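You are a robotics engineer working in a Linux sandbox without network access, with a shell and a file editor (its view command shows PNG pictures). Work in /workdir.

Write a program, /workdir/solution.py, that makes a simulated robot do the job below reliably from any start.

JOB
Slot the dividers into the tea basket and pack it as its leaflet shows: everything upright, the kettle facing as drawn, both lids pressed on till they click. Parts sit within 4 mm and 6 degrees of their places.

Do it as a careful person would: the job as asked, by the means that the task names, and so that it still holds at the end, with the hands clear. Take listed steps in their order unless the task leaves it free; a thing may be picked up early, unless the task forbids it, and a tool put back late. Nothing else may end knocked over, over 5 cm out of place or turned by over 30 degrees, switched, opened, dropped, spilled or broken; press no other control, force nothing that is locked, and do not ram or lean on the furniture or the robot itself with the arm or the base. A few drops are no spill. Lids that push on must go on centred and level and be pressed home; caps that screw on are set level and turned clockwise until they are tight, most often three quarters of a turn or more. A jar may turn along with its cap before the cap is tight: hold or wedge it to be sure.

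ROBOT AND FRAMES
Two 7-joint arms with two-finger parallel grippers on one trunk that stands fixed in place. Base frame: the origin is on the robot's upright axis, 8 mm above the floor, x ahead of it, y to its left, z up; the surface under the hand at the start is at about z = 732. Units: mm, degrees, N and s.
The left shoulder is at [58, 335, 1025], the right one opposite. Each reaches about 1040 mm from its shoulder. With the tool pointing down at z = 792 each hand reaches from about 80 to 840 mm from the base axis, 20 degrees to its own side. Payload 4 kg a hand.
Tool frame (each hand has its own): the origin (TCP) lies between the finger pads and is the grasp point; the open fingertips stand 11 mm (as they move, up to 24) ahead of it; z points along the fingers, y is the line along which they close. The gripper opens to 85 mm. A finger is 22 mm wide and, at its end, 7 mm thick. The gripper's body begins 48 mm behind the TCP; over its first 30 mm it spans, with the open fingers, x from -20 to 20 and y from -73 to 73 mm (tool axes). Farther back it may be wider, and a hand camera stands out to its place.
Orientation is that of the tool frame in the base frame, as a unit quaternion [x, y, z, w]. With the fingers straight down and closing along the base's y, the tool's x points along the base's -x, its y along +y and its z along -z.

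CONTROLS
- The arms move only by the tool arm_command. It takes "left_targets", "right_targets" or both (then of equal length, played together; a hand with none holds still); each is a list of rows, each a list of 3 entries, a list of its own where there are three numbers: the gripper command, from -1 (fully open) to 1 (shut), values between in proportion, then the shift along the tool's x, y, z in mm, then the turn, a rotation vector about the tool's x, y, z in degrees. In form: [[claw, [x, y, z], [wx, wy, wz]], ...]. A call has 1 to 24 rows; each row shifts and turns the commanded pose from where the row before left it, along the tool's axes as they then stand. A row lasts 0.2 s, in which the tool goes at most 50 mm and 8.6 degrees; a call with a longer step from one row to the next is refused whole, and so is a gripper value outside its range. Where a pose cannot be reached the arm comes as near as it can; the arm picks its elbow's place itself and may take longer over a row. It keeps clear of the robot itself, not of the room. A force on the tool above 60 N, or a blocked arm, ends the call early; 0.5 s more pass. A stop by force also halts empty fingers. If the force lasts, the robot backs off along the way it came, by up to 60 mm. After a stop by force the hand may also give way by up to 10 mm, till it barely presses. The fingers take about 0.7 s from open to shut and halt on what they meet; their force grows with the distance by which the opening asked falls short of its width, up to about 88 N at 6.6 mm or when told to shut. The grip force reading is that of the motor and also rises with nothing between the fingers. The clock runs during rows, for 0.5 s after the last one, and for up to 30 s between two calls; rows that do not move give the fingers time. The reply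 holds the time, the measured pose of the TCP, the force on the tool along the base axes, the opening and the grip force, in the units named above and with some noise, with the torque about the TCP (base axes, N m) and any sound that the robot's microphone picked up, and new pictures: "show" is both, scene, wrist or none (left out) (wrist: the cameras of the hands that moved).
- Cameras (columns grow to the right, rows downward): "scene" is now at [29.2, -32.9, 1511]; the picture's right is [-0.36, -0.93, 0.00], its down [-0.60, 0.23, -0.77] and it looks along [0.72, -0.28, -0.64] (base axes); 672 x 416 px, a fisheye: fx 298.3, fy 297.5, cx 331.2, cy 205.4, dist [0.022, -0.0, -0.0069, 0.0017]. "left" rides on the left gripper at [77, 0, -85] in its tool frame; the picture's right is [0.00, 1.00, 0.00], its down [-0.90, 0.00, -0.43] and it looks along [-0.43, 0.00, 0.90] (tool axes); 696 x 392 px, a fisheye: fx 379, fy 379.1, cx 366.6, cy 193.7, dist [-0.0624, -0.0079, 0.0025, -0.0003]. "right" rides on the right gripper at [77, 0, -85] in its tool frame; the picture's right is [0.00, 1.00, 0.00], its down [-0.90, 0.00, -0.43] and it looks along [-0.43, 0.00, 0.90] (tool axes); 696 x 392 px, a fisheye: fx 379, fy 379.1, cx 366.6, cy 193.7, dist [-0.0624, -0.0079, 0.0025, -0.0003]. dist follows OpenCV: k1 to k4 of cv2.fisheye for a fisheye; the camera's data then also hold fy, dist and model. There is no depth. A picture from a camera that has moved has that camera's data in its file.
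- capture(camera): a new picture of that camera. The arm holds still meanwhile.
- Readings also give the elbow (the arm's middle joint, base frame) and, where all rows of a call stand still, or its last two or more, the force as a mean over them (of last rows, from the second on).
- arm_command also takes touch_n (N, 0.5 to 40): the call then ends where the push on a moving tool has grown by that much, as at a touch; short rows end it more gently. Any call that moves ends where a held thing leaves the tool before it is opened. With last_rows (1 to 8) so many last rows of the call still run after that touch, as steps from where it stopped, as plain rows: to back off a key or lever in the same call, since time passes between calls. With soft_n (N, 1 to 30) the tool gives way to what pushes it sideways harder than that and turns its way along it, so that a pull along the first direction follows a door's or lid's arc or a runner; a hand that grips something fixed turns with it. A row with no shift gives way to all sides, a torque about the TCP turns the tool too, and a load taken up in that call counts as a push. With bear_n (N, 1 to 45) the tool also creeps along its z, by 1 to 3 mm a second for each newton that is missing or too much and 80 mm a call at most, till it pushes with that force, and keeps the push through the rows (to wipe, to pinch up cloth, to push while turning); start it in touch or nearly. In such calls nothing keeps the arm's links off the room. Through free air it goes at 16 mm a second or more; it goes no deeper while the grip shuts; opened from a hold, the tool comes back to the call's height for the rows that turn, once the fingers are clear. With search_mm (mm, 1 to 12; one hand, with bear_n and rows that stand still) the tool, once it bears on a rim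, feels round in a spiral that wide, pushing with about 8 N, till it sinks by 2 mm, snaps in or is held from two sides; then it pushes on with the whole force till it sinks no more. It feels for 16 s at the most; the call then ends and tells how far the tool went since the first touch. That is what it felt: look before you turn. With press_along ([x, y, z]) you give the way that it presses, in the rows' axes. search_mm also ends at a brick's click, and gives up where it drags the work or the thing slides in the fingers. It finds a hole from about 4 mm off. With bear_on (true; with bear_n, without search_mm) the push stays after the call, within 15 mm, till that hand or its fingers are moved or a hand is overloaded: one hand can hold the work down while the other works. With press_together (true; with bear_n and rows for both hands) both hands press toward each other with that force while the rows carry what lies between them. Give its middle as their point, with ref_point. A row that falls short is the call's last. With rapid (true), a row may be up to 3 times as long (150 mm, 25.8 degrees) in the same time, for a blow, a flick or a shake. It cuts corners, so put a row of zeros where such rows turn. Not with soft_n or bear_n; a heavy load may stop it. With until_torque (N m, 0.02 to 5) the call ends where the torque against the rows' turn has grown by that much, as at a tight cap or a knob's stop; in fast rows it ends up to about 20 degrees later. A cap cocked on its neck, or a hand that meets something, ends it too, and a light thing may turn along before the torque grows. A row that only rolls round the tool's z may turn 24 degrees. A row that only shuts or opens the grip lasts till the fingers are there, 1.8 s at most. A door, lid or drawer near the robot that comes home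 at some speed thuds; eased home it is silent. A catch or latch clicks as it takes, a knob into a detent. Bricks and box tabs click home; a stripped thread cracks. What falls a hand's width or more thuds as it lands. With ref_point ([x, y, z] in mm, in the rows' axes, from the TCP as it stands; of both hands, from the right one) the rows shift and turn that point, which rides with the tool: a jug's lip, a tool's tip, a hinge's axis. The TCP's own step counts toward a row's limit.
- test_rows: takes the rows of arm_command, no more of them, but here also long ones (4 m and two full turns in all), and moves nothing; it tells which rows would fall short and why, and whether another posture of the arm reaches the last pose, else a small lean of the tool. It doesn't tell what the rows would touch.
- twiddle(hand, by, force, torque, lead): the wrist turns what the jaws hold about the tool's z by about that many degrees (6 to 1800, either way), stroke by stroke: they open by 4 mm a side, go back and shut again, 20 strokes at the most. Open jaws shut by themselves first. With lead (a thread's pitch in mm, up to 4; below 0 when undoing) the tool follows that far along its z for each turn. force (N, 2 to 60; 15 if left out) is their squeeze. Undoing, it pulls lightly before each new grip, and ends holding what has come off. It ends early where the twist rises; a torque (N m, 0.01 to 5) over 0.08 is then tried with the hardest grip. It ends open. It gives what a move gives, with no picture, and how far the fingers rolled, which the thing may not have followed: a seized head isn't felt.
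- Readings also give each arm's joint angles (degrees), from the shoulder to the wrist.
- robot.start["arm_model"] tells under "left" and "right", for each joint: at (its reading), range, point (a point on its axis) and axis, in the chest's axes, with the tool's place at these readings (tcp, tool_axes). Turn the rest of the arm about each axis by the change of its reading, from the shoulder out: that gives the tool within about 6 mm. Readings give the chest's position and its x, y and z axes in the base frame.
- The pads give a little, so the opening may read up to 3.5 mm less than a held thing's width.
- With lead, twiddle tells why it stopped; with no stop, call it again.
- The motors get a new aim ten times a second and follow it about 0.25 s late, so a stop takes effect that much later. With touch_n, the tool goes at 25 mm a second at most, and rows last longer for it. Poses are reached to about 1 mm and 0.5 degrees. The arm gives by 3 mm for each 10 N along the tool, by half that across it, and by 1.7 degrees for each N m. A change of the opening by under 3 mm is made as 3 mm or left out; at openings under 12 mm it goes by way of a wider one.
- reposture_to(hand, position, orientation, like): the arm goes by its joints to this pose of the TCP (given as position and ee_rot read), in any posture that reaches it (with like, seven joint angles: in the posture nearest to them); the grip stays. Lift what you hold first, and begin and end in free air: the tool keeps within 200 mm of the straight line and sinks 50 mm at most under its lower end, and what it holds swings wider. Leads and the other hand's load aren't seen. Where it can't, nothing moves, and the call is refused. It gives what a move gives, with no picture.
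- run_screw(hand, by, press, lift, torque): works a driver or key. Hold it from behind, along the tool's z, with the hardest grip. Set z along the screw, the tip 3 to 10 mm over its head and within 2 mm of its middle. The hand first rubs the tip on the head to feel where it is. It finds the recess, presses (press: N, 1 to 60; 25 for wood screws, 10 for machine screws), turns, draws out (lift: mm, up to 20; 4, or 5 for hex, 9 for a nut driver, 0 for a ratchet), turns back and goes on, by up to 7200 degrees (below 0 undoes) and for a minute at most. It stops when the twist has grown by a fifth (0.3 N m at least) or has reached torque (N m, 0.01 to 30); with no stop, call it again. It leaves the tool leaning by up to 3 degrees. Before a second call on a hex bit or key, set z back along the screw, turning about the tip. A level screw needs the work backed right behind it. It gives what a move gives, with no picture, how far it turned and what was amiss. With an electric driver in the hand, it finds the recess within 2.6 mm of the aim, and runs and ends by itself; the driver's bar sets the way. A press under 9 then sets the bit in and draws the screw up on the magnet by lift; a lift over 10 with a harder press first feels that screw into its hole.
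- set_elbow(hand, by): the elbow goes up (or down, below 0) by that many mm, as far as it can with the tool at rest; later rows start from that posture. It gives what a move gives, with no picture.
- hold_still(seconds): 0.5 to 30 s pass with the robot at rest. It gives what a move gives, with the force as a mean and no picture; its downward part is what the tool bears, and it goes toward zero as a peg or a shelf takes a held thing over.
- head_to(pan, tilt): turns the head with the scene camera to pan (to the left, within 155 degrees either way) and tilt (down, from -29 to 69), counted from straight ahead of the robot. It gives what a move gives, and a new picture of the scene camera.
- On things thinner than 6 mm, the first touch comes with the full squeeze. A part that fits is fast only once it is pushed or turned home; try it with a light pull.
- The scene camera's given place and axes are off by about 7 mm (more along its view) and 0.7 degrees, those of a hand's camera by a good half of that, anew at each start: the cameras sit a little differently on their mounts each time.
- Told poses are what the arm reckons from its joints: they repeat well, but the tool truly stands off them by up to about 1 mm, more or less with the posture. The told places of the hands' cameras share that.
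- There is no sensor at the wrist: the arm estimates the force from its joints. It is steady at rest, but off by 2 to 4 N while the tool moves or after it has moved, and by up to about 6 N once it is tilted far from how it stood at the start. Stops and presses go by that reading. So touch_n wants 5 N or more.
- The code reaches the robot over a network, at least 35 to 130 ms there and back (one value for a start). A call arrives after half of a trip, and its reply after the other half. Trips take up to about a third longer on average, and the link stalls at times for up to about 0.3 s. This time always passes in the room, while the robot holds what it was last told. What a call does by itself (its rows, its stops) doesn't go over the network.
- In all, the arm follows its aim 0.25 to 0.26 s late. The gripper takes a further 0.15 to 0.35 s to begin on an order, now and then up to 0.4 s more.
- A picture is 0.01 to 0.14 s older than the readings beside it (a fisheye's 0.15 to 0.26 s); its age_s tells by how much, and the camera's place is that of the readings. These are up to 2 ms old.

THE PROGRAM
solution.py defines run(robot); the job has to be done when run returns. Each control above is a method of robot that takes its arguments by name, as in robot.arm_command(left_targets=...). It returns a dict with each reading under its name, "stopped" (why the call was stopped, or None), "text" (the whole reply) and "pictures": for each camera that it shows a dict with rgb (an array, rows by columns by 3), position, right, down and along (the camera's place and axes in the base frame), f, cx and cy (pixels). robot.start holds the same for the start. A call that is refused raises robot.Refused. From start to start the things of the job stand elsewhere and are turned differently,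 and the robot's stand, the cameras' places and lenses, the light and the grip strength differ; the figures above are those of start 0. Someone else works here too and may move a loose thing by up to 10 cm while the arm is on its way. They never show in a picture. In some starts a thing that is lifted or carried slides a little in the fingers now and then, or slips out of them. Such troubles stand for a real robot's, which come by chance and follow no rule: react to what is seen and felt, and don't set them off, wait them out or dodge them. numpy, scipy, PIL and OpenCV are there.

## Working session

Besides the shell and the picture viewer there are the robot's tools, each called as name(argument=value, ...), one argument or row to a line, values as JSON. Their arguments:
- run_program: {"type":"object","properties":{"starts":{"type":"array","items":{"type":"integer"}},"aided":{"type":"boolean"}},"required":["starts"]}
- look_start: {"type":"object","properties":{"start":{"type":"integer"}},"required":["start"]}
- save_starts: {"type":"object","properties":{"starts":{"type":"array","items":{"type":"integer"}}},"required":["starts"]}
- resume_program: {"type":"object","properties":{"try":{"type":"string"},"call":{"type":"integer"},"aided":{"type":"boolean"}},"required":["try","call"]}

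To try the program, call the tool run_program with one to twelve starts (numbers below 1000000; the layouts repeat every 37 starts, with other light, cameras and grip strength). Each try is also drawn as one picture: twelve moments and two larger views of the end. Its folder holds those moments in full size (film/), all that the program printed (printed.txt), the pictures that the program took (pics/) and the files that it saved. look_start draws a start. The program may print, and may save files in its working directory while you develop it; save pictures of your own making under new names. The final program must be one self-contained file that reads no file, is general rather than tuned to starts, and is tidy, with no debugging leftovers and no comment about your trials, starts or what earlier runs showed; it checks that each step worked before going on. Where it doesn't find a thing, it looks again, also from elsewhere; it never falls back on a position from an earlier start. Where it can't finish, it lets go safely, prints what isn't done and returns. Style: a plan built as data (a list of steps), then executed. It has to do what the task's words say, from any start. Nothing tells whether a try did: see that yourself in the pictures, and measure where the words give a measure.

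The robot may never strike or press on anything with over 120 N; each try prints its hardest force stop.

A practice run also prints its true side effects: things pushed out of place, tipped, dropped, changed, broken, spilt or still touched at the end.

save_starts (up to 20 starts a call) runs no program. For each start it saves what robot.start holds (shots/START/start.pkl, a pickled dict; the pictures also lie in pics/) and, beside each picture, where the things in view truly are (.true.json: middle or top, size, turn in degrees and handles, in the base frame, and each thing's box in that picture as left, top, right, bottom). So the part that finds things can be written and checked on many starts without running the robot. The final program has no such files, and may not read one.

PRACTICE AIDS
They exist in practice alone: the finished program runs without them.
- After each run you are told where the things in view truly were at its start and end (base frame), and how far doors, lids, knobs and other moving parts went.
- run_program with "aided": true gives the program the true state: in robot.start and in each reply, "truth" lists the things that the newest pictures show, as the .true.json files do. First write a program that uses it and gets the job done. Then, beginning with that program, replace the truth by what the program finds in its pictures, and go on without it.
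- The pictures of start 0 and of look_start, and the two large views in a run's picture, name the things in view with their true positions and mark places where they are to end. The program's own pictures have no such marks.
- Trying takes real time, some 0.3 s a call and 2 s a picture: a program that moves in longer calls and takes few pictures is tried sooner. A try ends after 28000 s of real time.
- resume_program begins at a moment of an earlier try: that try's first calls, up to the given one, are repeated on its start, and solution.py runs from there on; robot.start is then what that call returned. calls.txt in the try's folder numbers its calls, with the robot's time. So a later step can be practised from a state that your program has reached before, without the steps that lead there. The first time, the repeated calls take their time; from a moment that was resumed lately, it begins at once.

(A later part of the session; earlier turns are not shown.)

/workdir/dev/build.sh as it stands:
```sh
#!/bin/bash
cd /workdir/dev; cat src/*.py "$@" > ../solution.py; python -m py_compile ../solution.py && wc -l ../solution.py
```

```bash
cd /workdir/dev; cp -r src old/src_026; ./build.sh; cat src/70_pack.py src/60_choose.py
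```

```text
1999 ../solution.py
# ---------------------------------------------------------------- packing

ATTEMPTS = 10
NEAT, TOLERATED, NEAR = (2.4, 3.5), (4, 6), (16, 35)
FEELERS = [(0, 0), (2, 0), (-2, 0), (0, 2), (0, -2), (4, 0), (-4, 0)]


def within(part, goal, tolerance):
    """Whether a part is at a place, to within so many mm and degrees."""
    local, period = inv(goal) @ part.pose, 360 / part.kind.symmetry
    twist = 0 if part.kind.symmetry == ROUND else abs((heading(local) + period / 2) % period - period / 2)
    off = np.linalg.norm(apply(local, part.shape.middle) - part.shape.middle)
    return off < tolerance[0] and max(tilt(local), twist) < tolerance[1]


class Packer:
    """Carries out the steps of the plan, checks each and mends what goes wrong."""

    def __init__(self, robot):
        self.room = Room()
        self.hands = [Hand(robot, name, self.room) for name in ("left", "right")]
        self.surveyor = Surveyor(robot, self.room)
        self.focus = None

    def work(self, plan):
        """Do the steps in their order, look the result over, and redo what is amiss."""
        self.persist(lambda attempt: self.surveyor.ready, self.surveyor.get_bearings)
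        for _ in range(3):
            for step in plan:
                self.persist(lambda attempt: self.done(step, NEAT if attempt < 3 else TOLERATED),
                             lambda: self.advance(step))
            self.surveyor.look_again(middle(self.room.one(BASKET)))
            if not self.undone(plan):
                return

    def persist(self, finished, action):
        """Repeat an action till it has had its effect, taking stock after each mishap."""
        trouble, shaken = Trouble("a part keeps ending up out of place"), False
        for attempt in range(ATTEMPTS):
            try:
                if shaken:
                    self.recover()
                    shaken = False
                if finished(attempt):
                    return
                action()
            except Trouble as mishap:
                trouble, shaken = mishap, True
        if shaken or not finished(ATTEMPTS):
            raise trouble

    def goal(self, step):
        return self.room.one(step.on).pose @ step.place

    def occupant(self, step, tolerance=NEAR):
        parts = [part for part in self.room.of(step.kind) if part.carrier not in self.hands and self.room.of(step.on)]
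        return next((part for part in parts if within(part, self.goal(step), tolerance)), None)

    def done(self, step, tolerance):
        """Whether the step's part is in its place, or has become one with its lid or its vessel."""
        return not self.room.expected[step.kind] or not step.makes and self.occupant(step, tolerance) is not None

    def undone(self, plan):
        return [step for step in plan if not self.done(step, TOLERATED)]

    def advance(self, step):
        """Move a part to the step's place, or else to where it can be taken there from."""
        room, carrier = self.room, self.room.one(step.on)
        placed = [self.occupant(other) for other in PLAN[:PLAN.index(step)]]
        parts = [part for part in room.of(step.kind) if part not in placed]
        parts = [part for part in parts if part.carrier in self.hands or part is self.occupant(step)] or parts
        if not parts:
            self.focus = None
            raise Trouble(f"the {step.kind.name} is not to be found")
        vacant = [self.goal(other) for other in PLAN if other.kind is step.kind and not self.occupant(other)]
        move = self.cheapest(parts, [self.goal(step)], upright=True)
        if move is None or move.cost > 1.5 * AWKWARD:
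            move = self.cheapest([part for part in parts if part.carrier is not carrier], vacant, upright=True) or move
        if move is None and step.kind in DIVIDERS and parts[0].fallen:
            return self.hand_over(parts[0])
        if move is None:
            move, carrier = self.detour(parts), room.one(BOARD)
        place = inv(carrier.pose) @ move.goal
        with move.hand.noting_setbacks():
            self.pick(move)
            if step.makes and carrier.kind is step.on:
                self.press_on(move.hand, step, place)
            else:
                self.put(move.hand, carrier, place)

    def hand_over(self, part):
        """Bring a fallen divider upright into a hand."""
        self.focus = middle(part)
        give, take = best_handover(self.room, part)
        with give.hand.noting_setbacks():
            self.pick(give)
            give.hand.go(give.goal @ inv(part.local))
        give.hand.stay()
        self.grip(take)
        take.hand.stay()
        give.hand.withdraw()
        give.hand.park()
        take.hand.park()

    def cheapest(self, parts, goals, upright=False):
        moves = []
        for part in parts:
            if part.carrier in self.hands:
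                moves.append(best_landing(self.room, part.carrier, goals))
            elif not (part.fallen and upright):
                holds = part.kind.side_grasps if part.fallen else part.kind.top_grasps
                moves.append(best_move(self.room, part, holds, goals))
        return min(filter(None, moves), key=lambda move: move.cost, default=None)

    def detour(self, parts):
        """A move that puts one of the parts where it is easier to take: upright, or else lying on a free spot."""
        for part in parts:
            spots = free_spots(self.room, part)
            upright = [spot @ yaw for spot in spots for yaw in yaws(part.kind.symmetry)[::2]]
            move = self.cheapest([part], [part.origin] if part.kind in DIVIDERS else upright)
            if move is None or move.cost > AWKWARD and part.fallen and part.carrier is None:
                move = self.cheapest([part], beds(self.room, part, spots)) or move
            if move:
                return move
        self.focus = middle(parts[0])
        raise Trouble(f"there is no way to move the {parts[0].kind.name}")

    def confirm(self, part, view):
        if not refit(part, [view], self.room):
            self.focus = middle(part)
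            raise Trouble(f"the {part.kind.name} is not where it was")

    def pick(self, move):
        if not move.hand.load:
            self.grip(move)
            if move.hand.slide(shift(z=HOVER) @ move.hand.pose) or not move.hand.grips:
                raise Trouble(f"the {move.part.kind.name} did not come up")

    def grip(self, move):
        room, hand, part, grasp = self.room, move.hand, move.part, move.grasp
        self.focus, hand.aim = middle(part), part.pose @ grasp.pose
        hand.set_gap(85)
        hand.go(part.pose @ grasp.pose @ shift(z=-HOVER))
        self.confirm(part, hand.look())
        tool = part.pose @ grasp.pose
        play = min((20, 14, RELEASE), key=lambda play: tightness(room, part, tool, grasp.width, play) + 20 / play)
        hand.set_gap(opening(grasp.width, play))
        hand.settle(tool @ shift(z=-HOVER))
        stopped = hand.slide(tool, touch=8)
        if stopped and difference(hand.pose, tool)[0] > 3:
            raise Trouble(f"something is in the way at the {part.kind.name}")
        if not stopped:
            hand.settle(tool)
        if fit(part, [hand.look()], LEVEL, room.screening(part))[0] < GONE * part.kind.clarity:
            raise Trouble(f"the {part.kind.name} is not between the fingers")
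        if grasp.sink:
            hand.slide(tool @ shift(z=grasp.sink), touch=6)
            hand.slide(hand.pose @ shift(z=fingertip(hand.gap) - fingertip(grasp.width) + 0.5))
            grasp = grasp._replace(pose=grasp.pose @ shift(z=(inv(tool) @ hand.pose)[2, 3]))
        hand.close_on(part.kind, grasp.width)
        if not hand.grips:
            raise Trouble(f"the fingers missed the {part.kind.name}")
        hand.grasp = grasp
        part.set(hand.pose @ inv(grasp.pose), hand)

    def put(self, hand, carrier, place):
        part = hand.load
        short = self.lower(hand, carrier, place, 12)
        part.set(carrier.pose @ place, carrier)
        hand.set_gap(opening(hand.grasp.width, RELEASE))
        if part.kind in DIVIDERS and carrier.kind is BASKET and short > 3:
            for end in (1, -1, 1):
                hand.back_out()
                hand, short = self.touch(part, end * (part.shape.corners[:, 0].max() - 30), 0, 15)
            if short > 3:
                raise Impasse(f"the {part.kind.name} is jammed")
        self.stand_back(hand, part)

    def press_on(self, hand, step, place):
        """Set a lid on its vessel and press it till it clicks: as it is held, or else with the fingertips on top."""
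        lid, vessel, width, hand.clicked = hand.load, self.room.one(step.on), hand.grasp.width, False
        self.lower(hand, vessel, place, 5.5)
        hand.press()
        lid.set(vessel.pose @ place, vessel)
        hand.set_gap(opening(width, RELEASE))
        if not hand.clicked:
            self.stand_back(hand, lid)
        if not hand.clicked and within(lid, vessel.pose @ place, TOLERATED):
            hand, _ = self.touch(lid, 0, max(width - 28, 0), 6)
            hand.press()
        if not hand.clicked:
            raise Trouble(f"the {lid.kind.name} does not click")
        self.stand_back(hand, self.room.join(step))

    def touch(self, part, x, gap, force):
        """Set fingertips on a part's top, x from its middle; returns the hand and how far short it stopped."""
        hand, tool = best_touch(self.room, part, x, gap)
        hand.clicked = False
        hand.go(tool @ shift(z=-HOVER))
        hand.set_gap(gap)
        hand.slide(shift(z=-1.5) @ tool, touch=force)
        return hand, (hand.pose - tool)[2, 3]

    def stand_back(self, hand, part):
        """Leave a part, and see where it has come to rest."""
        hand.back_out()
        view = hand.look()
        if part.carrier is not self.room.one(BOARD):
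            self.confirm(self.room.one(BASKET), view)
        self.confirm(part, view)

    def lower(self, hand, carrier, place, allowance):
        """Bring the load down, feeling about if it catches farther short of its place than is allowed.

        A divider that takes the basket up with it is set back as it was. Returns how far short the load is.
        """
        room, part, basket = self.room, hand.load, self.room.one(BASKET)

        def tool():
            return carrier.pose @ place @ inv(part.local)

        def check():
            view = hand.look()
            if not hand.grips:
                raise Trouble(f"the {part.kind.name} has slipped out")
            if carrier.kind is not BOARD:
                self.confirm(basket, view)
            return view

        self.focus, hand.aim = (carrier.pose @ place)[:3, 3], tool()
        rise = next((rise for rise in range(30, 200, 10)
                     if room.gaps(apply(shift(z=rise) @ tool(), hand.cloud()), [part]).min() > 12), 200)
        hand.go(shift(z=rise) @ tool())
        for offset in FEELERS:
            refit_load(hand, check(), room)
            aim = shift(*(carrier.pose @ place)[:3, :2] @ offset) @ tool()
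            hand.settle(shift(z=rise) @ aim)
            if not hand.slide(shift(z=4) @ aim, touch=8):
                hand.settle(shift(z=4) @ aim)
                hand.slide(shift(z=-1.5) @ aim, touch=6)
            view, short = check(), (hand.pose - aim)[2, 3]
            if short < allowance:
                return short
            refit_load(hand, view, room)
            hand.slide(shift(z=short) @ tool(), touch=8)
            hand.slide(shift(z=rise) @ tool())
            if part.kind in DIVIDERS and carrier is basket and not refit(basket, [hand.look()], room):
                hand.slide(shift(z=short) @ tool(), touch=8)
                return short
        raise Trouble(f"the {part.kind.name} does not go into its place")

    def recover(self):
        """Draw the hands back after a mishap, and find out how things stand."""
        for hand in sorted(self.hands, key=lambda hand: bool(hand.load)):
            hand.rest()
            if hand.load and not hand.grips:
                self.focus = at_height(hand.pose, self.room.one(BOARD).pose[2, 3] + 30)[:3, 3]
                self.room.parts.remove(hand.load)
            hand.withdraw()
            hand.parked &= not hand.load
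        if self.surveyor.ready and self.focus is not None:
            self.surveyor.look_again(self.focus)
        elif self.surveyor.ready:
            self.surveyor.search_everywhere()

    def let_go(self):
        """Set down what is still held, and take the hands away."""
        for hand in self.hands:
            with contextlib.suppress(Trouble):
                if hand.load:
                    board = self.room.one(BOARD)
                    self.put(hand, board, inv(board.pose) @ self.detour([hand.load]).goal)
            with contextlib.suppress(Trouble):
                if hand.load:
                    hand.slide(at_height(hand.pose, self.room.one(BOARD).pose[2, 3]), touch=8)
                    hand.load.set(hand.load.pose)
                hand.withdraw()
                hand.park()


def run(robot):
    packer = Packer(robot)
    try:
        packer.work(PLAN)
    except (Trouble, Impasse) as trouble:
        print(f"Stopped: {trouble}.")
    packer.let_go()
    undone = [step.kind.name for step in packer.undone(PLAN)]
    print("Not done: " + ", ".join(undone) + "." if undone else "The basket is packed.")
# ---------------------------------------------------------------- choosing grasps

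Move = namedtuple("Move", "cost hand part grasp goal")

RELEASE = 8
AWKWARD, TOO_HARD = 9, 45


def opening(width, play):
    return round(min(max(width + play, 15), 85))


def tightness(room, part, tool, width, play=RELEASE):
    """How closely the gripper passes other things on its way in and out; infinite where it would touch."""
    backs = np.linspace(0, HOVER, 4)
    points = np.vstack([swept([tool @ shift(z=-back) for back in backs], gripper(opening(width, play)).cloud),
                        swept([shift(z=back) @ tool for back in backs], gripper(round(width)).cloud)])
    gaps = room.gaps(points, [part])
    rolls_aside = [other.kind.symmetry == ROUND and other.fallen for other in room.parts]
    gaps = np.where(rolls_aside, np.maximum(gaps, 2.5 + gaps / 6), gaps)
    return np.sum(6 / gaps - 6 / FAR) if gaps.min() > 1.2 else np.inf


def efforts(room, part, tool, width, rise=85):
    """What it costs each hand to take or leave a part with the tool at this pose, and to hold it so far above."""
    lean = 180 - tilt(tool)
    cost = (lean / 35) ** 2 + tightness(room, part, tool, width) if lean < 67 else np.inf
    if cost == np.inf:
        return [cost] * len(room.hands)
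    poses = (shift(z=rise) @ tool, tool, tool @ shift(z=-HOVER))
    return [cost + hand.strain(*poses) + max(-hand.side * tool[1, 3] - 60, 0) / 30
            + 4 * sum(max(difference(tool, setback)) < 25 for setback in hand.setbacks) for hand in room.hands]


def best_move(room, part, holds, goals):
    """The easiest way to bring a part to one of the goals in one grasp, or None."""
    best, limit, turns = None, TOO_HARD, alike(part.kind)
    ends = [goal @ spin for goal in goals for spin in turns]
    for hold in sorted(holds, key=lambda hold: hold.cost):
        if hold.cost >= limit or not ends:
            break
        takes = np.array([efforts(room, part, part.pose @ spin @ hold.pose, hold.width, HOVER) for spin in turns])
        if hold.cost + takes.min() >= limit:
            continue
        leaves = np.array([efforts(room, part, end @ hold.pose, hold.width) for end in ends])
        twists = np.array([[difference(part.pose @ spin, end)[1] for end in ends] for spin in turns])
        costs = hold.cost + takes[:, None] + leaves + twists[..., None] / 300
        i, j, k = np.unravel_index(costs.argmin(), costs.shape)
        if costs[i, j, k] < limit:
            limit = costs[i, j, k]
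            best = Move(limit, room.hands[k], part, hold._replace(pose=turns[i] @ hold.pose), ends[j] @ inv(turns[i]))
    return best


def best_landing(room, hand, goals):
    """The easiest way to bring a hand's load to one of the goals, or None."""
    part = hand.load
    moves = [Move(efforts(room, part, end @ inv(part.local), hand.grasp.width)[room.hands.index(hand)]
                  + difference(part.pose, end)[1] / 300, hand, part, hand.grasp, end)
             for end in (goal @ spin for goal in goals for spin in alike(part.kind))]
    return min((move for move in moves if move.cost < TOO_HARD), key=lambda move: move.cost, default=None)


def best_handover(room, part):
    """The move that lifts a fallen divider by its edges, and the one that takes it from there by its faces."""
    def spun(holds):
        return [hold._replace(pose=spin @ hold.pose) for hold in holds for spin in alike(part.kind)]

    if part.carrier in room.hands:
        lifts = [(0, part.carrier, part.carrier.grasp)]
    else:
        lifts = [(cost + hold.cost, hand, hold) for hold in spun(part.kind.side_grasps) for cost, hand
                 in zip(efforts(room, part, part.pose @ hold.pose, hold.width, HOVER), room.hands) if cost < TOO_HARD]
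    pairs = []
    for (cost, hand, hold), x in itertools.product(lifts, (480, 560)):
        tools = [shift(x, 0, 960) @ turn(x=-45 * hand.side) @ turn(z=yaw) @ DOWN for yaw in (0, 180)]
        offered = min((tool @ inv(hold.pose) for tool in tools), key=tilt)
        give = Move(cost + hand.strain(offered @ hold.pose), hand, part, hold, offered)
        pairs += [(give, Move(top.cost + hand.other.strain(offered @ top.pose), hand.other, part, top, offered))
                  for top in spun(part.kind.top_grasps) if top.cost < 3 and abs((top.pose - hold.pose)[0, 3]) > 60]
    pairs = [pair for pair in pairs if pair[0].cost + pair[1].cost < TOO_HARD]
    if not pairs:
        raise Trouble(f"there is no way to lift the {part.kind.name}")
    return min(pairs, key=lambda pair: pair[0].cost + pair[1].cost)


def best_touch(room, part, x, gap):
    """The hand and the tool's pose that most easily set the fingertips on a part's top, x from its middle."""
    point = (x, 0, part.shape.corners[:, 2].max() + 10)
    tools = [part.pose @ hold.pose for hold in grasps([point], gap, range(0, 360, 45))]
    costs = np.array([efforts(room, part, tool, gap, 0) for tool in tools])
    if costs.min() > TOO_HARD:
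        raise Trouble(f"the top of the {part.kind.name} is out of reach")
    i, k = np.unravel_index(costs.argmin(), costs.shape)
    return room.hands[k], tools[i]


def free_spots(room, part, count=4):
    """Places on the board with much room about them, the ones near the part preferred."""
    board = room.one(BOARD).pose
    others = np.vstack([apply(other.pose, other.shape.cloud[::3]) for other in room.screening(part)])[:, :2]
    spots = [board @ shift(x, y) for x in range(-380, 381, 20) for y in range(-120, 121, 20)]
    spaces = np.array([np.linalg.norm(others - spot[:2, 3], axis=1).min() for spot in spots])
    merits = np.minimum(spaces, 110) - np.array([difference(spot, part.pose)[0] for spot in spots]) / 10
    chosen = []
    for i in np.argsort(-merits):
        roomy = spaces[i] > np.linalg.norm(part.shape.corners[:, :2], axis=1).max() + 15
        if roomy and len(chosen) < count and all(difference(spots[i], spot)[0] > 70 for spot in chosen):
            chosen.append(spots[i])
    return chosen


def beds(room, part, spots):
    """Poses in which a part can lie at these spots so that a slanting hand easily stands it up."""
    def strain(bed):
        return min(hand.strain(bed @ shift(z=40) @ turn(y=225) @ turn(z=roll)) for hand in room.hands for roll in (0, 180))

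    easy = sorted((spot @ yaw for spot in spots for yaw in yaws(1)[::3] if part.kind.rests), key=strain)[:8]
    return [laid(part.shape, bed @ turn(z=-np.degrees(np.arctan2(rest[1, 2], rest[0, 2]))) @ rest, bed[:3, 3])
            for bed in easy for rest in part.kind.rests]
```

```bash
cd /workdir/dev; cat src/48_find.py src/50_survey.py
```

```text
# ---------------------------------------------------------------- finding things in pictures

Find = namedtuple("Find", "score kind pose")

LEVEL, SHOVED, LOOSE = (4, 4, 0, 0, 0, 4), (12, 12, 0, 0, 0, 6), (4, 4, 4, 6, 6, 6)
SEATED, SLIDING = (1, 0.7, 1, 0, 0, 0), (3, 0.7, 3, 1, 5, 1)
SURE, LIKELY, GONE = 0.72, 0.45, 0.33
STAGES = ("standing", "astray", "lying", "propped")


def spaced(low, high, step):
    """The middles of equal stretches, none longer than step, that fill a range."""
    ends = np.linspace(low, high, int(np.ceil((high - low) / step)) + 1)
    return (ends[1:] + ends[:-1]) / 2


def laid(shape, pose, point):
    """The pose moved so that the shape's middle is over the point and its lowest corner level with it."""
    body = Body(shape, pose)
    return shift(*point - np.r_[middle(body)[:2], heights(body)[0]]) @ pose


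def search(shape, poses, views, reach, spread, others=(), reaches=(8, 3, 1.5), keep=3):
    """The best fits of a shape that start within reach of one of the poses, as (match, pose)."""
    starts = []
    for score, pose in sorted((scan(Body(shape, pose), views, reach) for pose in poses), key=lambda found: -found[0]):
        if len(starts) < keep and all(np.any(np.array(difference(pose, start)) > (12, 20)) for start in starts):
            starts.append(pose)
    return sorted((fit(Body(shape, pose), views, spread, others, reaches=reaches) for pose in starts),
                  key=lambda found: -found[0])


def fit_lengthwise(body, views, spread, others, axes=np.eye(4)):
    """Fit a divider from several starts along its length, as its long edges match at any of them."""
    fits = {x: fit(Body(body.shape, body.pose @ shift(x)), views, spread, others, axes) for x in range(-30, 31, 10)}
    return fits[max(fits, key=lambda x: fits[x][0] - 0.04 * (x != 0))]


def stands_out(body, views, others):
    """How much more often the colour just beyond a flat body's top is unlike its usual one than that along its rim."""
    top, shares = body.shape.points[body.shape.points[:, 2] == 0], []
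    for view in views:
        rim, beyond = (np.log(colours(apply(body.pose, top + margin * top / (top.max(0) + 1)), [view], others))
                       for margin in (-12, 22))
        if len(rim) and len(beyond):
            off_rim, off_beyond = (np.linalg.norm(these - np.median(rim, 0), axis=1) for these in (rim, beyond))
            limit = np.median(off_beyond) / 2
            shares.append(np.mean(off_beyond > limit) - np.mean(off_rim > limit))
    return np.mean(shares or [0])


def yaws(symmetry):
    return [turn(z=yaw) for yaw in np.arange(0, 360 / symmetry, 15)]


def lifted(spots, *lifts):
    return [spot @ shift(z=lift) for spot in spots for lift in lifts]


def stances(kind, room, stage):
    """Poses from which to seek a kind of thing at one of the STAGES."""
    board, basket = room.one(BOARD).pose, room.one(BASKET).pose
    xs, ys = spaced(-430, 430, 80), spaced(-160, 160, 80)
    on_board = [board @ shift(x, y) for x in xs for y in ys]
    on_board = [spot for spot in on_board if (np.abs((inv(basket) @ spot)[:2, 3]) > (125, 80)).any()]
    beside = [board @ shift(x, y, -10) for x in [-470, *xs, 470, 550] for y in [-200, *ys, 200]
              if abs(x) > 430 or abs(y) > 160]
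    inside = [basket @ shift(x, y, FLOOR) for x in spaced(-120, 120, 80) for y in (-40, 40)]
    edges = ([board @ shift(x, 160 * side, -10) @ turn(z=90 * side) for x in xs for side in (1, -1)]
             + [board @ shift(430, y, -10) for y in ys])
    upright, lying = yaws(kind.symmetry), [yaw @ rest for yaw in yaws(1) for rest in kind.rests]
    choices = {"standing": [(on_board, upright)],
               "astray": [(beside + inside, upright), (edges, [turn(y=16) @ yaw for yaw in upright])],
               "lying": [(beside + on_board + inside, lying)],
               "propped": [(beside + inside, [yaw @ turn(y=60) for yaw in yaws(1) if kind.rests])]}
    if kind in DIVIDERS:
        fine = [turn(z=yaw) for yaw in range(0, 360, 6)]
        choices = {"standing": [([board @ shift(x, 0, STAND_FLOOR) for x in xs[:3]], [turn(z=90)])],
                   "astray": [(lifted(on_board, STAND_FLOOR), fine[10:21]), (inside, fine[:16:15])],
                   "lying": [(lifted(beside + on_board, 0, 16) + lifted(inside, 0, 24, 48),
                              [yaw @ turn(x=90) for yaw in fine[:30]])],
                   "propped": [(lifted(on_board + inside, 6), [yaw @ turn(x=40) for yaw in fine])]}
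    return [laid(kind.shape, spot @ attitude, spot[:3, 3])
            for spots, attitudes in choices[stage] for spot in spots for attitude in attitudes]


def overlaps(body, others):
    points = apply(body.pose, body.shape.cloud)
    return any(np.mean(other.shape.distance(apply(inv(other.pose), points)) < -2) > 0.04 for other in others)


def rate(kind, pose, views, others):
    """How surely a thing of this kind is at this pose: about 1 for certain, 0 where it can't be."""
    body = Body(kind.shape, pose)
    if kind.hue and np.linalg.norm(hue(body, kind.hue_from, views, others) - kind.hue) > 0.36:
        return 0.0
    solid = [other for other in others if not (kind in DIVIDERS and other.kind in (STAND, *DIVIDERS))]
    clarity = 0.8 if kind in DIVIDERS and tilt(pose) > 35 else kind.clarity
    return 0.0 if overlaps(body, solid) else match(body, views, others) / clarity


def settled(kind, pose, views, room, others):
    """The pose refitted flat on what is under it, if the pictures agree with that."""
    body = Body(kind.shape, pose)
    centre, up = middle(body), pose[2, :3]
    ground = room.ground(centre)
    wanted = max(((rest @ spin)[2, :3] for rest in (np.eye(4), *kind.rests) for spin in alike(kind)), key=up.dot)
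    if up @ wanted < np.cos(np.radians(13)) or abs(heights(body)[0] - ground) > 5.5:
        return pose
    flat = laid(kind.shape, pose @ turn(*np.degrees(np.cross(wanted, up))), np.r_[centre[:2], ground])
    score, flat = fit(Body(kind.shape, flat), views, LEVEL, others, reaches=(4, 1.5))
    return flat if score > 0.82 * match(body, views, others) else pose


def seek(kind, poses, views, room, reach=44, keep=4):
    """Finds of a kind of thing that start from these poses."""
    others, finds = room.screening(), []
    for view in views:
        view.blot_out(others)
    spread = LEVEL if kind in DIVIDERS and tilt(poses[0]) < 1 else LOOSE
    for _, pose in search(kind.shape, poses, views, reach, spread, others, keep=keep):
        if kind in DIVIDERS:
            _, pose = fit_lengthwise(Body(kind.shape, pose), views, spread, others)
        pose = settled(kind, pose, views, room, others)
        if kind in DIVIDERS and tilt(pose) > 35:
            turned = pose @ shift(*2 * kind.shape.middle) @ turn(y=180)
            pose = max(pose, turned, key=lambda pose: match(Body(kind.shape, pose), views, others))
        finds.append(Find(rate(kind, pose, views, others), kind, pose))
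    return finds


def refit(part, views, room):
    """Bring a part's pose up to date; returns whether the pictures bear it out.

    It keeps its height and tilt unless several pictures speak against that.
    """
    others = room.screening(part)
    score, pose = fit(part, views, LEVEL, others)
    if score < SURE * part.kind.clarity:
        wide_score, wide = fit(part, views, SHOVED, others, reaches=(18, 6, 3, 1.5))
        if wide_score > 1.1 * score + 0.1:
            score, pose = wide_score, wide
    if part.kind is not BASKET:
        loose_score, loose = fit(Body(part.shape, pose), views, LOOSE, others)
        if len(views) > 1 and loose_score > 1.1 * score + 0.1:
            score, pose = loose_score, loose
        elif loose_score > 1.4 * score + 0.1 and max(difference(pose, loose)) > 5:
            return False
    if score > GONE * part.kind.clarity:
        part.set(pose, part.carrier)
    return score > GONE * part.kind.clarity


def refit_load(hand, view, room):
    """Find out, from the hand's own view and one from the side, whether its load has slid in the fingers."""
    load, basket, aside = hand.load, room.one(BASKET), hand.other.look()
    aside.screens.append(Body(gripper(round(hand.gap)), hand.pose))
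    score, pose = fit(basket, [aside], (2, 2, 2, 0, 0, 0), [load, *room.screening(basket)], reaches=(4, 1.5))
    if score > LIKELY:
        aside.told = basket.pose @ inv(pose) @ aside.told
    view.screens.pop()
    views, refine = ([aside], fit_lengthwise) if load.kind in DIVIDERS else ([aside, view], fit)
    score, pose = refine(load, views, SLIDING, room.screening(), hand.pose)
    if score > 1.2 * fit(load, views, SEATED, room.screening(), hand.pose, (1.5,))[0] + 0.03:
        load.set(pose, hand)


# ---------------------------------------------------------------- looking around

# Where each hand looks, in the board's frame (x to the robot's right, y away from it), and from which side.
SURVEY = {"left": [(-100, -130, 0), (-340, -60, 0), (-310, 40, 70)],
          "right": [(120, -140, 0), (330, -150, 0), (300, 80, 0), (460, 90, -20), (450, -20, -80)]}


class Surveyor:
    """Fills the room with what the cameras show."""

    def __init__(self, robot, room):
        self.robot, self.room = robot, room
        self.ready, self.rounds, self.close_ups = False, 0, []

    def get_bearings(self):
        """Find the furniture and the basket, calibrate the hands' cameras, and find the parts."""
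        room = self.room
        room.parts = room.of(TRUNK, WALL)
        for hand in room.hands:
            hand.park()
        self.overview()
        basket, board = room.one(BASKET), room.one(BOARD)
        for hand in room.hands:
            hand.choose_home(middle(basket) + [0, 0, 50])
        close, views = [], []
        for hand in room.hands:
            rough = basket.pose
            close += self.calibrate(hand)
            if not views:
                board.set(basket.pose @ inv(rough) @ board.pose)
            views += self.survey(hand)
        ends = [basket.pose @ turn(z=yaw) for yaw in (0, 180)]
        basket.set(max(ends, key=lambda pose: match(Body(RIBS, pose), close, [basket])))
        self.find_furniture(close + views, 2)
        self.ready = True
        self.take_stock(close + views)
        if room.missing():
            self.search_everywhere()

    def overview(self):
        """The basket and the furniture, roughly, from the head's camera."""
        room = self.room
        for pan, tilt_down in ((0, 55), (-15, 50), (15, 60)):
            view = View(self.robot.head_to(pan=pan, tilt=tilt_down)["pictures"]["scene"], np.eye(4))
            view.blot_out([])
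            poses = [shift(x, y, 745) @ turn(z=yaw) for x in spaced(350, 850, 100) for y in spaced(-300, 300, 100)
                     for yaw in range(-180, 0, 6)]
            score, pose = search(BASKET.shape, poses, [view], 52, (5, 5, 8, 0, 0, 3), reaches=(12, 6, 3))[0]
            if score > 0.33:
                break
        else:
            raise Trouble("the basket is not to be seen")
        basket = room.add(BASKET, pose)
        room.add(BASKET_FLOOR, pose, basket)
        board = room.add(BOARD, shift(*pose[:3, 3]) @ turn(z=-90))
        room.add(TABLE, board.pose, board)
        room.add(LEAFLET, board.pose, board)
        self.find_furniture([view], 40)

    def find_furniture(self, views, twist):
        """Find the board under the basket, which may be turned so far from its known pose, the wall and the leaflet."""
        room = self.room
        basket, board = room.one(BASKET), room.one(BOARD)
        for view in views:
            view.blot_out([basket])
        poses = [shift(x, y) @ at_height(board.pose, basket.pose[2, 3]) @ turn(z=yaw)
                 for x in spaced(-150, 150, 60) for y in spaced(-150, 150, 60) for yaw in range(-twist, twist + 1, 2)]
        found = search(BOARD.shape, poses, views, 32, (5, 5, 0, 0, 0, 1), [basket], (12, 4, 2), keep=10)
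        board.set(max(found, key=lambda f: f[0] + stands_out(Body(BOARD.shape, f[1]), views, [basket]))[1])
        for view in views:
            view.blot_out([basket, board])
        walls = [shift(x) @ turn(z=yaw) for x in spaced(520, 720, 40) for yaw in range(-6, 7, 2)]
        leaflets = [shift(x, y, -10) @ turn(z=yaw) for x in spaced(0, 320, 80) for y in (220, 300)
                    for yaw in range(-12, 13, 3)]
        for kind, places, reach in ((WALL, walls, 20), (LEAFLET, leaflets, 40)):
            found = search(kind.shape, [board.pose @ place for place in places], views, reach, (4, 4, 0, 0, 0, 1.5),
                           [basket], (12, 6, 3))
            room.one(kind).set(found[0][1], board)

    def calibrate(self, hand):
        """Find a hand camera's error by looking at the basket from three sides."""
        basket = self.room.one(BASKET)
        hand.mount[:] = np.eye(4)
        views = [hand.look_at(middle(basket), 280, yaw * hand.side) for yaw in (180, 90, 10)]
        views = [view for view in views if view]
        if len(views) > 1:
            self.seek_basket(views[-1:], 30, 4)
            basket.set(calibrate(hand.mount, basket, views, ()))
            if min(match(basket, [view]) for view in views) > 0.5:
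                return views
        raise Trouble(f"the {hand.name} camera could not be calibrated")

    def seek_basket(self, views, reach, twist):
        basket = self.room.one(BASKET)
        for view in views:
            view.blot_out([])
        offsets = spaced(-reach, reach, 60)
        poses = [shift(x, y) @ basket.pose @ turn(z=yaw) for x in offsets for y in offsets
                 for yaw in range(-twist, twist + 1, 2)]
        basket.set(search(BASKET.shape, poses, views, 32, (4, 4, 0, 0, 0, 2))[0][1])

    def survey(self, hand):
        """Pictures of a hand's side of the table, from other angles in each round."""
        board, aside = self.room.one(BOARD).pose, (0, 40, -40)[self.rounds % 3]
        views = [hand.look_at(apply(board, np.array([x, y, 30])), 330, heading(board) + 90 + yaw + aside)
                 for x, y, yaw in SURVEY[hand.name]]
        return [view for view in views if view]

    def look_round(self, point, distance, count=3):
        """Pictures of a point from several sides."""
        hands = sorted(self.room.hands, key=lambda hand: -hand.side * point[1])
        hand = next((hand for hand in hands if not hand.load), hands[0])
        views = []
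        for yaw in (10, 90, 170, 50, 130, 220):
            if len(views) < count:
                views += filter(None, [hand.look_at(point, distance, yaw * hand.side)])
        return views

    def look_again(self, point):
        """Find out how things now stand near a point, and farther off if something has gone."""
        views = self.look_round(point, 300)
        self.review(views)
        self.take_stock(views)
        if self.room.missing():
            self.search_everywhere()

    def search_everywhere(self):
        self.rounds += 1
        views = self.look_round(middle(self.room.one(BASKET)), 300, 2)
        views += [view for hand in self.room.hands for view in self.survey(hand)]
        self.review(views)
        self.take_stock(views)

    def review(self, views):
        """Bring the known things up to date, and forget those that are no longer where they were."""
        room = self.room
        basket = room.one(BASKET)
        if exposure(basket, views, room.screening(basket)) > 150 and match(basket, views, room.screening(basket)) < 0.4:
            self.seek_basket(views, 120, 24)
        for part in [basket, *room.of(*PACKED)]:
            if part.carrier in room.hands or part.carrier and part.kind in DIVIDERS:
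                continue
            shows = exposure(part, views, room.screening(part)) > max(30, 0.35 * exposure(part, views, []))
            if shows and not refit(part, views, room) and part is not basket:
                room.parts.remove(part)

    def take_stock(self, views):
        """Seek the missing things in these pictures, and look closer at what is in doubt."""
        room, doubts, self.close_ups = self.room, [], []
        for stage in STAGES:
            kinds = room.missing()
            while kinds:
                finds = [find for kind in kinds for find in seek(kind, stances(kind, room, stage), views, room)]
                doubts += finds
                added = [find.kind for find in sorted(finds, key=lambda find: -find.score) if self.accept(find, views)]
                kinds = [kind for kind in room.missing() if kind in added]
        for find in sorted(doubts, key=lambda find: -find.score):
            if find.kind in room.missing() and rate(find.kind, find.pose, views, room.screening()) > LIKELY:
                self.examine(find)
        racked = [part for part in room.of(*DIVIDERS) if part.carrier is None and tilt(part.pose) < 1]
        if len(racked) == sum(step.kind in DIVIDERS for step in PLAN):
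            centre = np.mean([part.pose[:3, 3] for part in racked], 0)
            room.parts = [part for part in room.parts if part.kind is not STAND]
            room.add(STAND, shift(*centre) @ shift(z=-STAND_FLOOR) @ turn(z=heading(racked[0].pose)))

    def accept(self, find, views):
        """Enter a find in the room if it is sure; one that doesn't stand upright gets a closer look first."""
        if find.kind not in self.room.missing() or rate(find.kind, find.pose, views, self.room.screening()) < SURE:
            return False
        if tilt(find.pose) > 1:
            return self.examine(find)
        self.room.add(find.kind, find.pose)
        return True

    def examine(self, find):
        """Look closely at a find, and enter it in the room if it holds up."""
        point = middle(Body(find.kind.shape, find.pose))
        views = next((views for aim, views in self.close_ups if np.linalg.norm(aim - point) < 60), None)
        if views is None:
            views = self.look_round(point, 230)
            self.close_ups.append((point, views))
        finds = seek(find.kind, [find.pose], views, self.room, reach=4) if views else []
        if finds and finds[0].score > (0.5 if self.rounds else 0.6):
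            self.room.add(find.kind, finds[0].pose)
            return True
        return False
```

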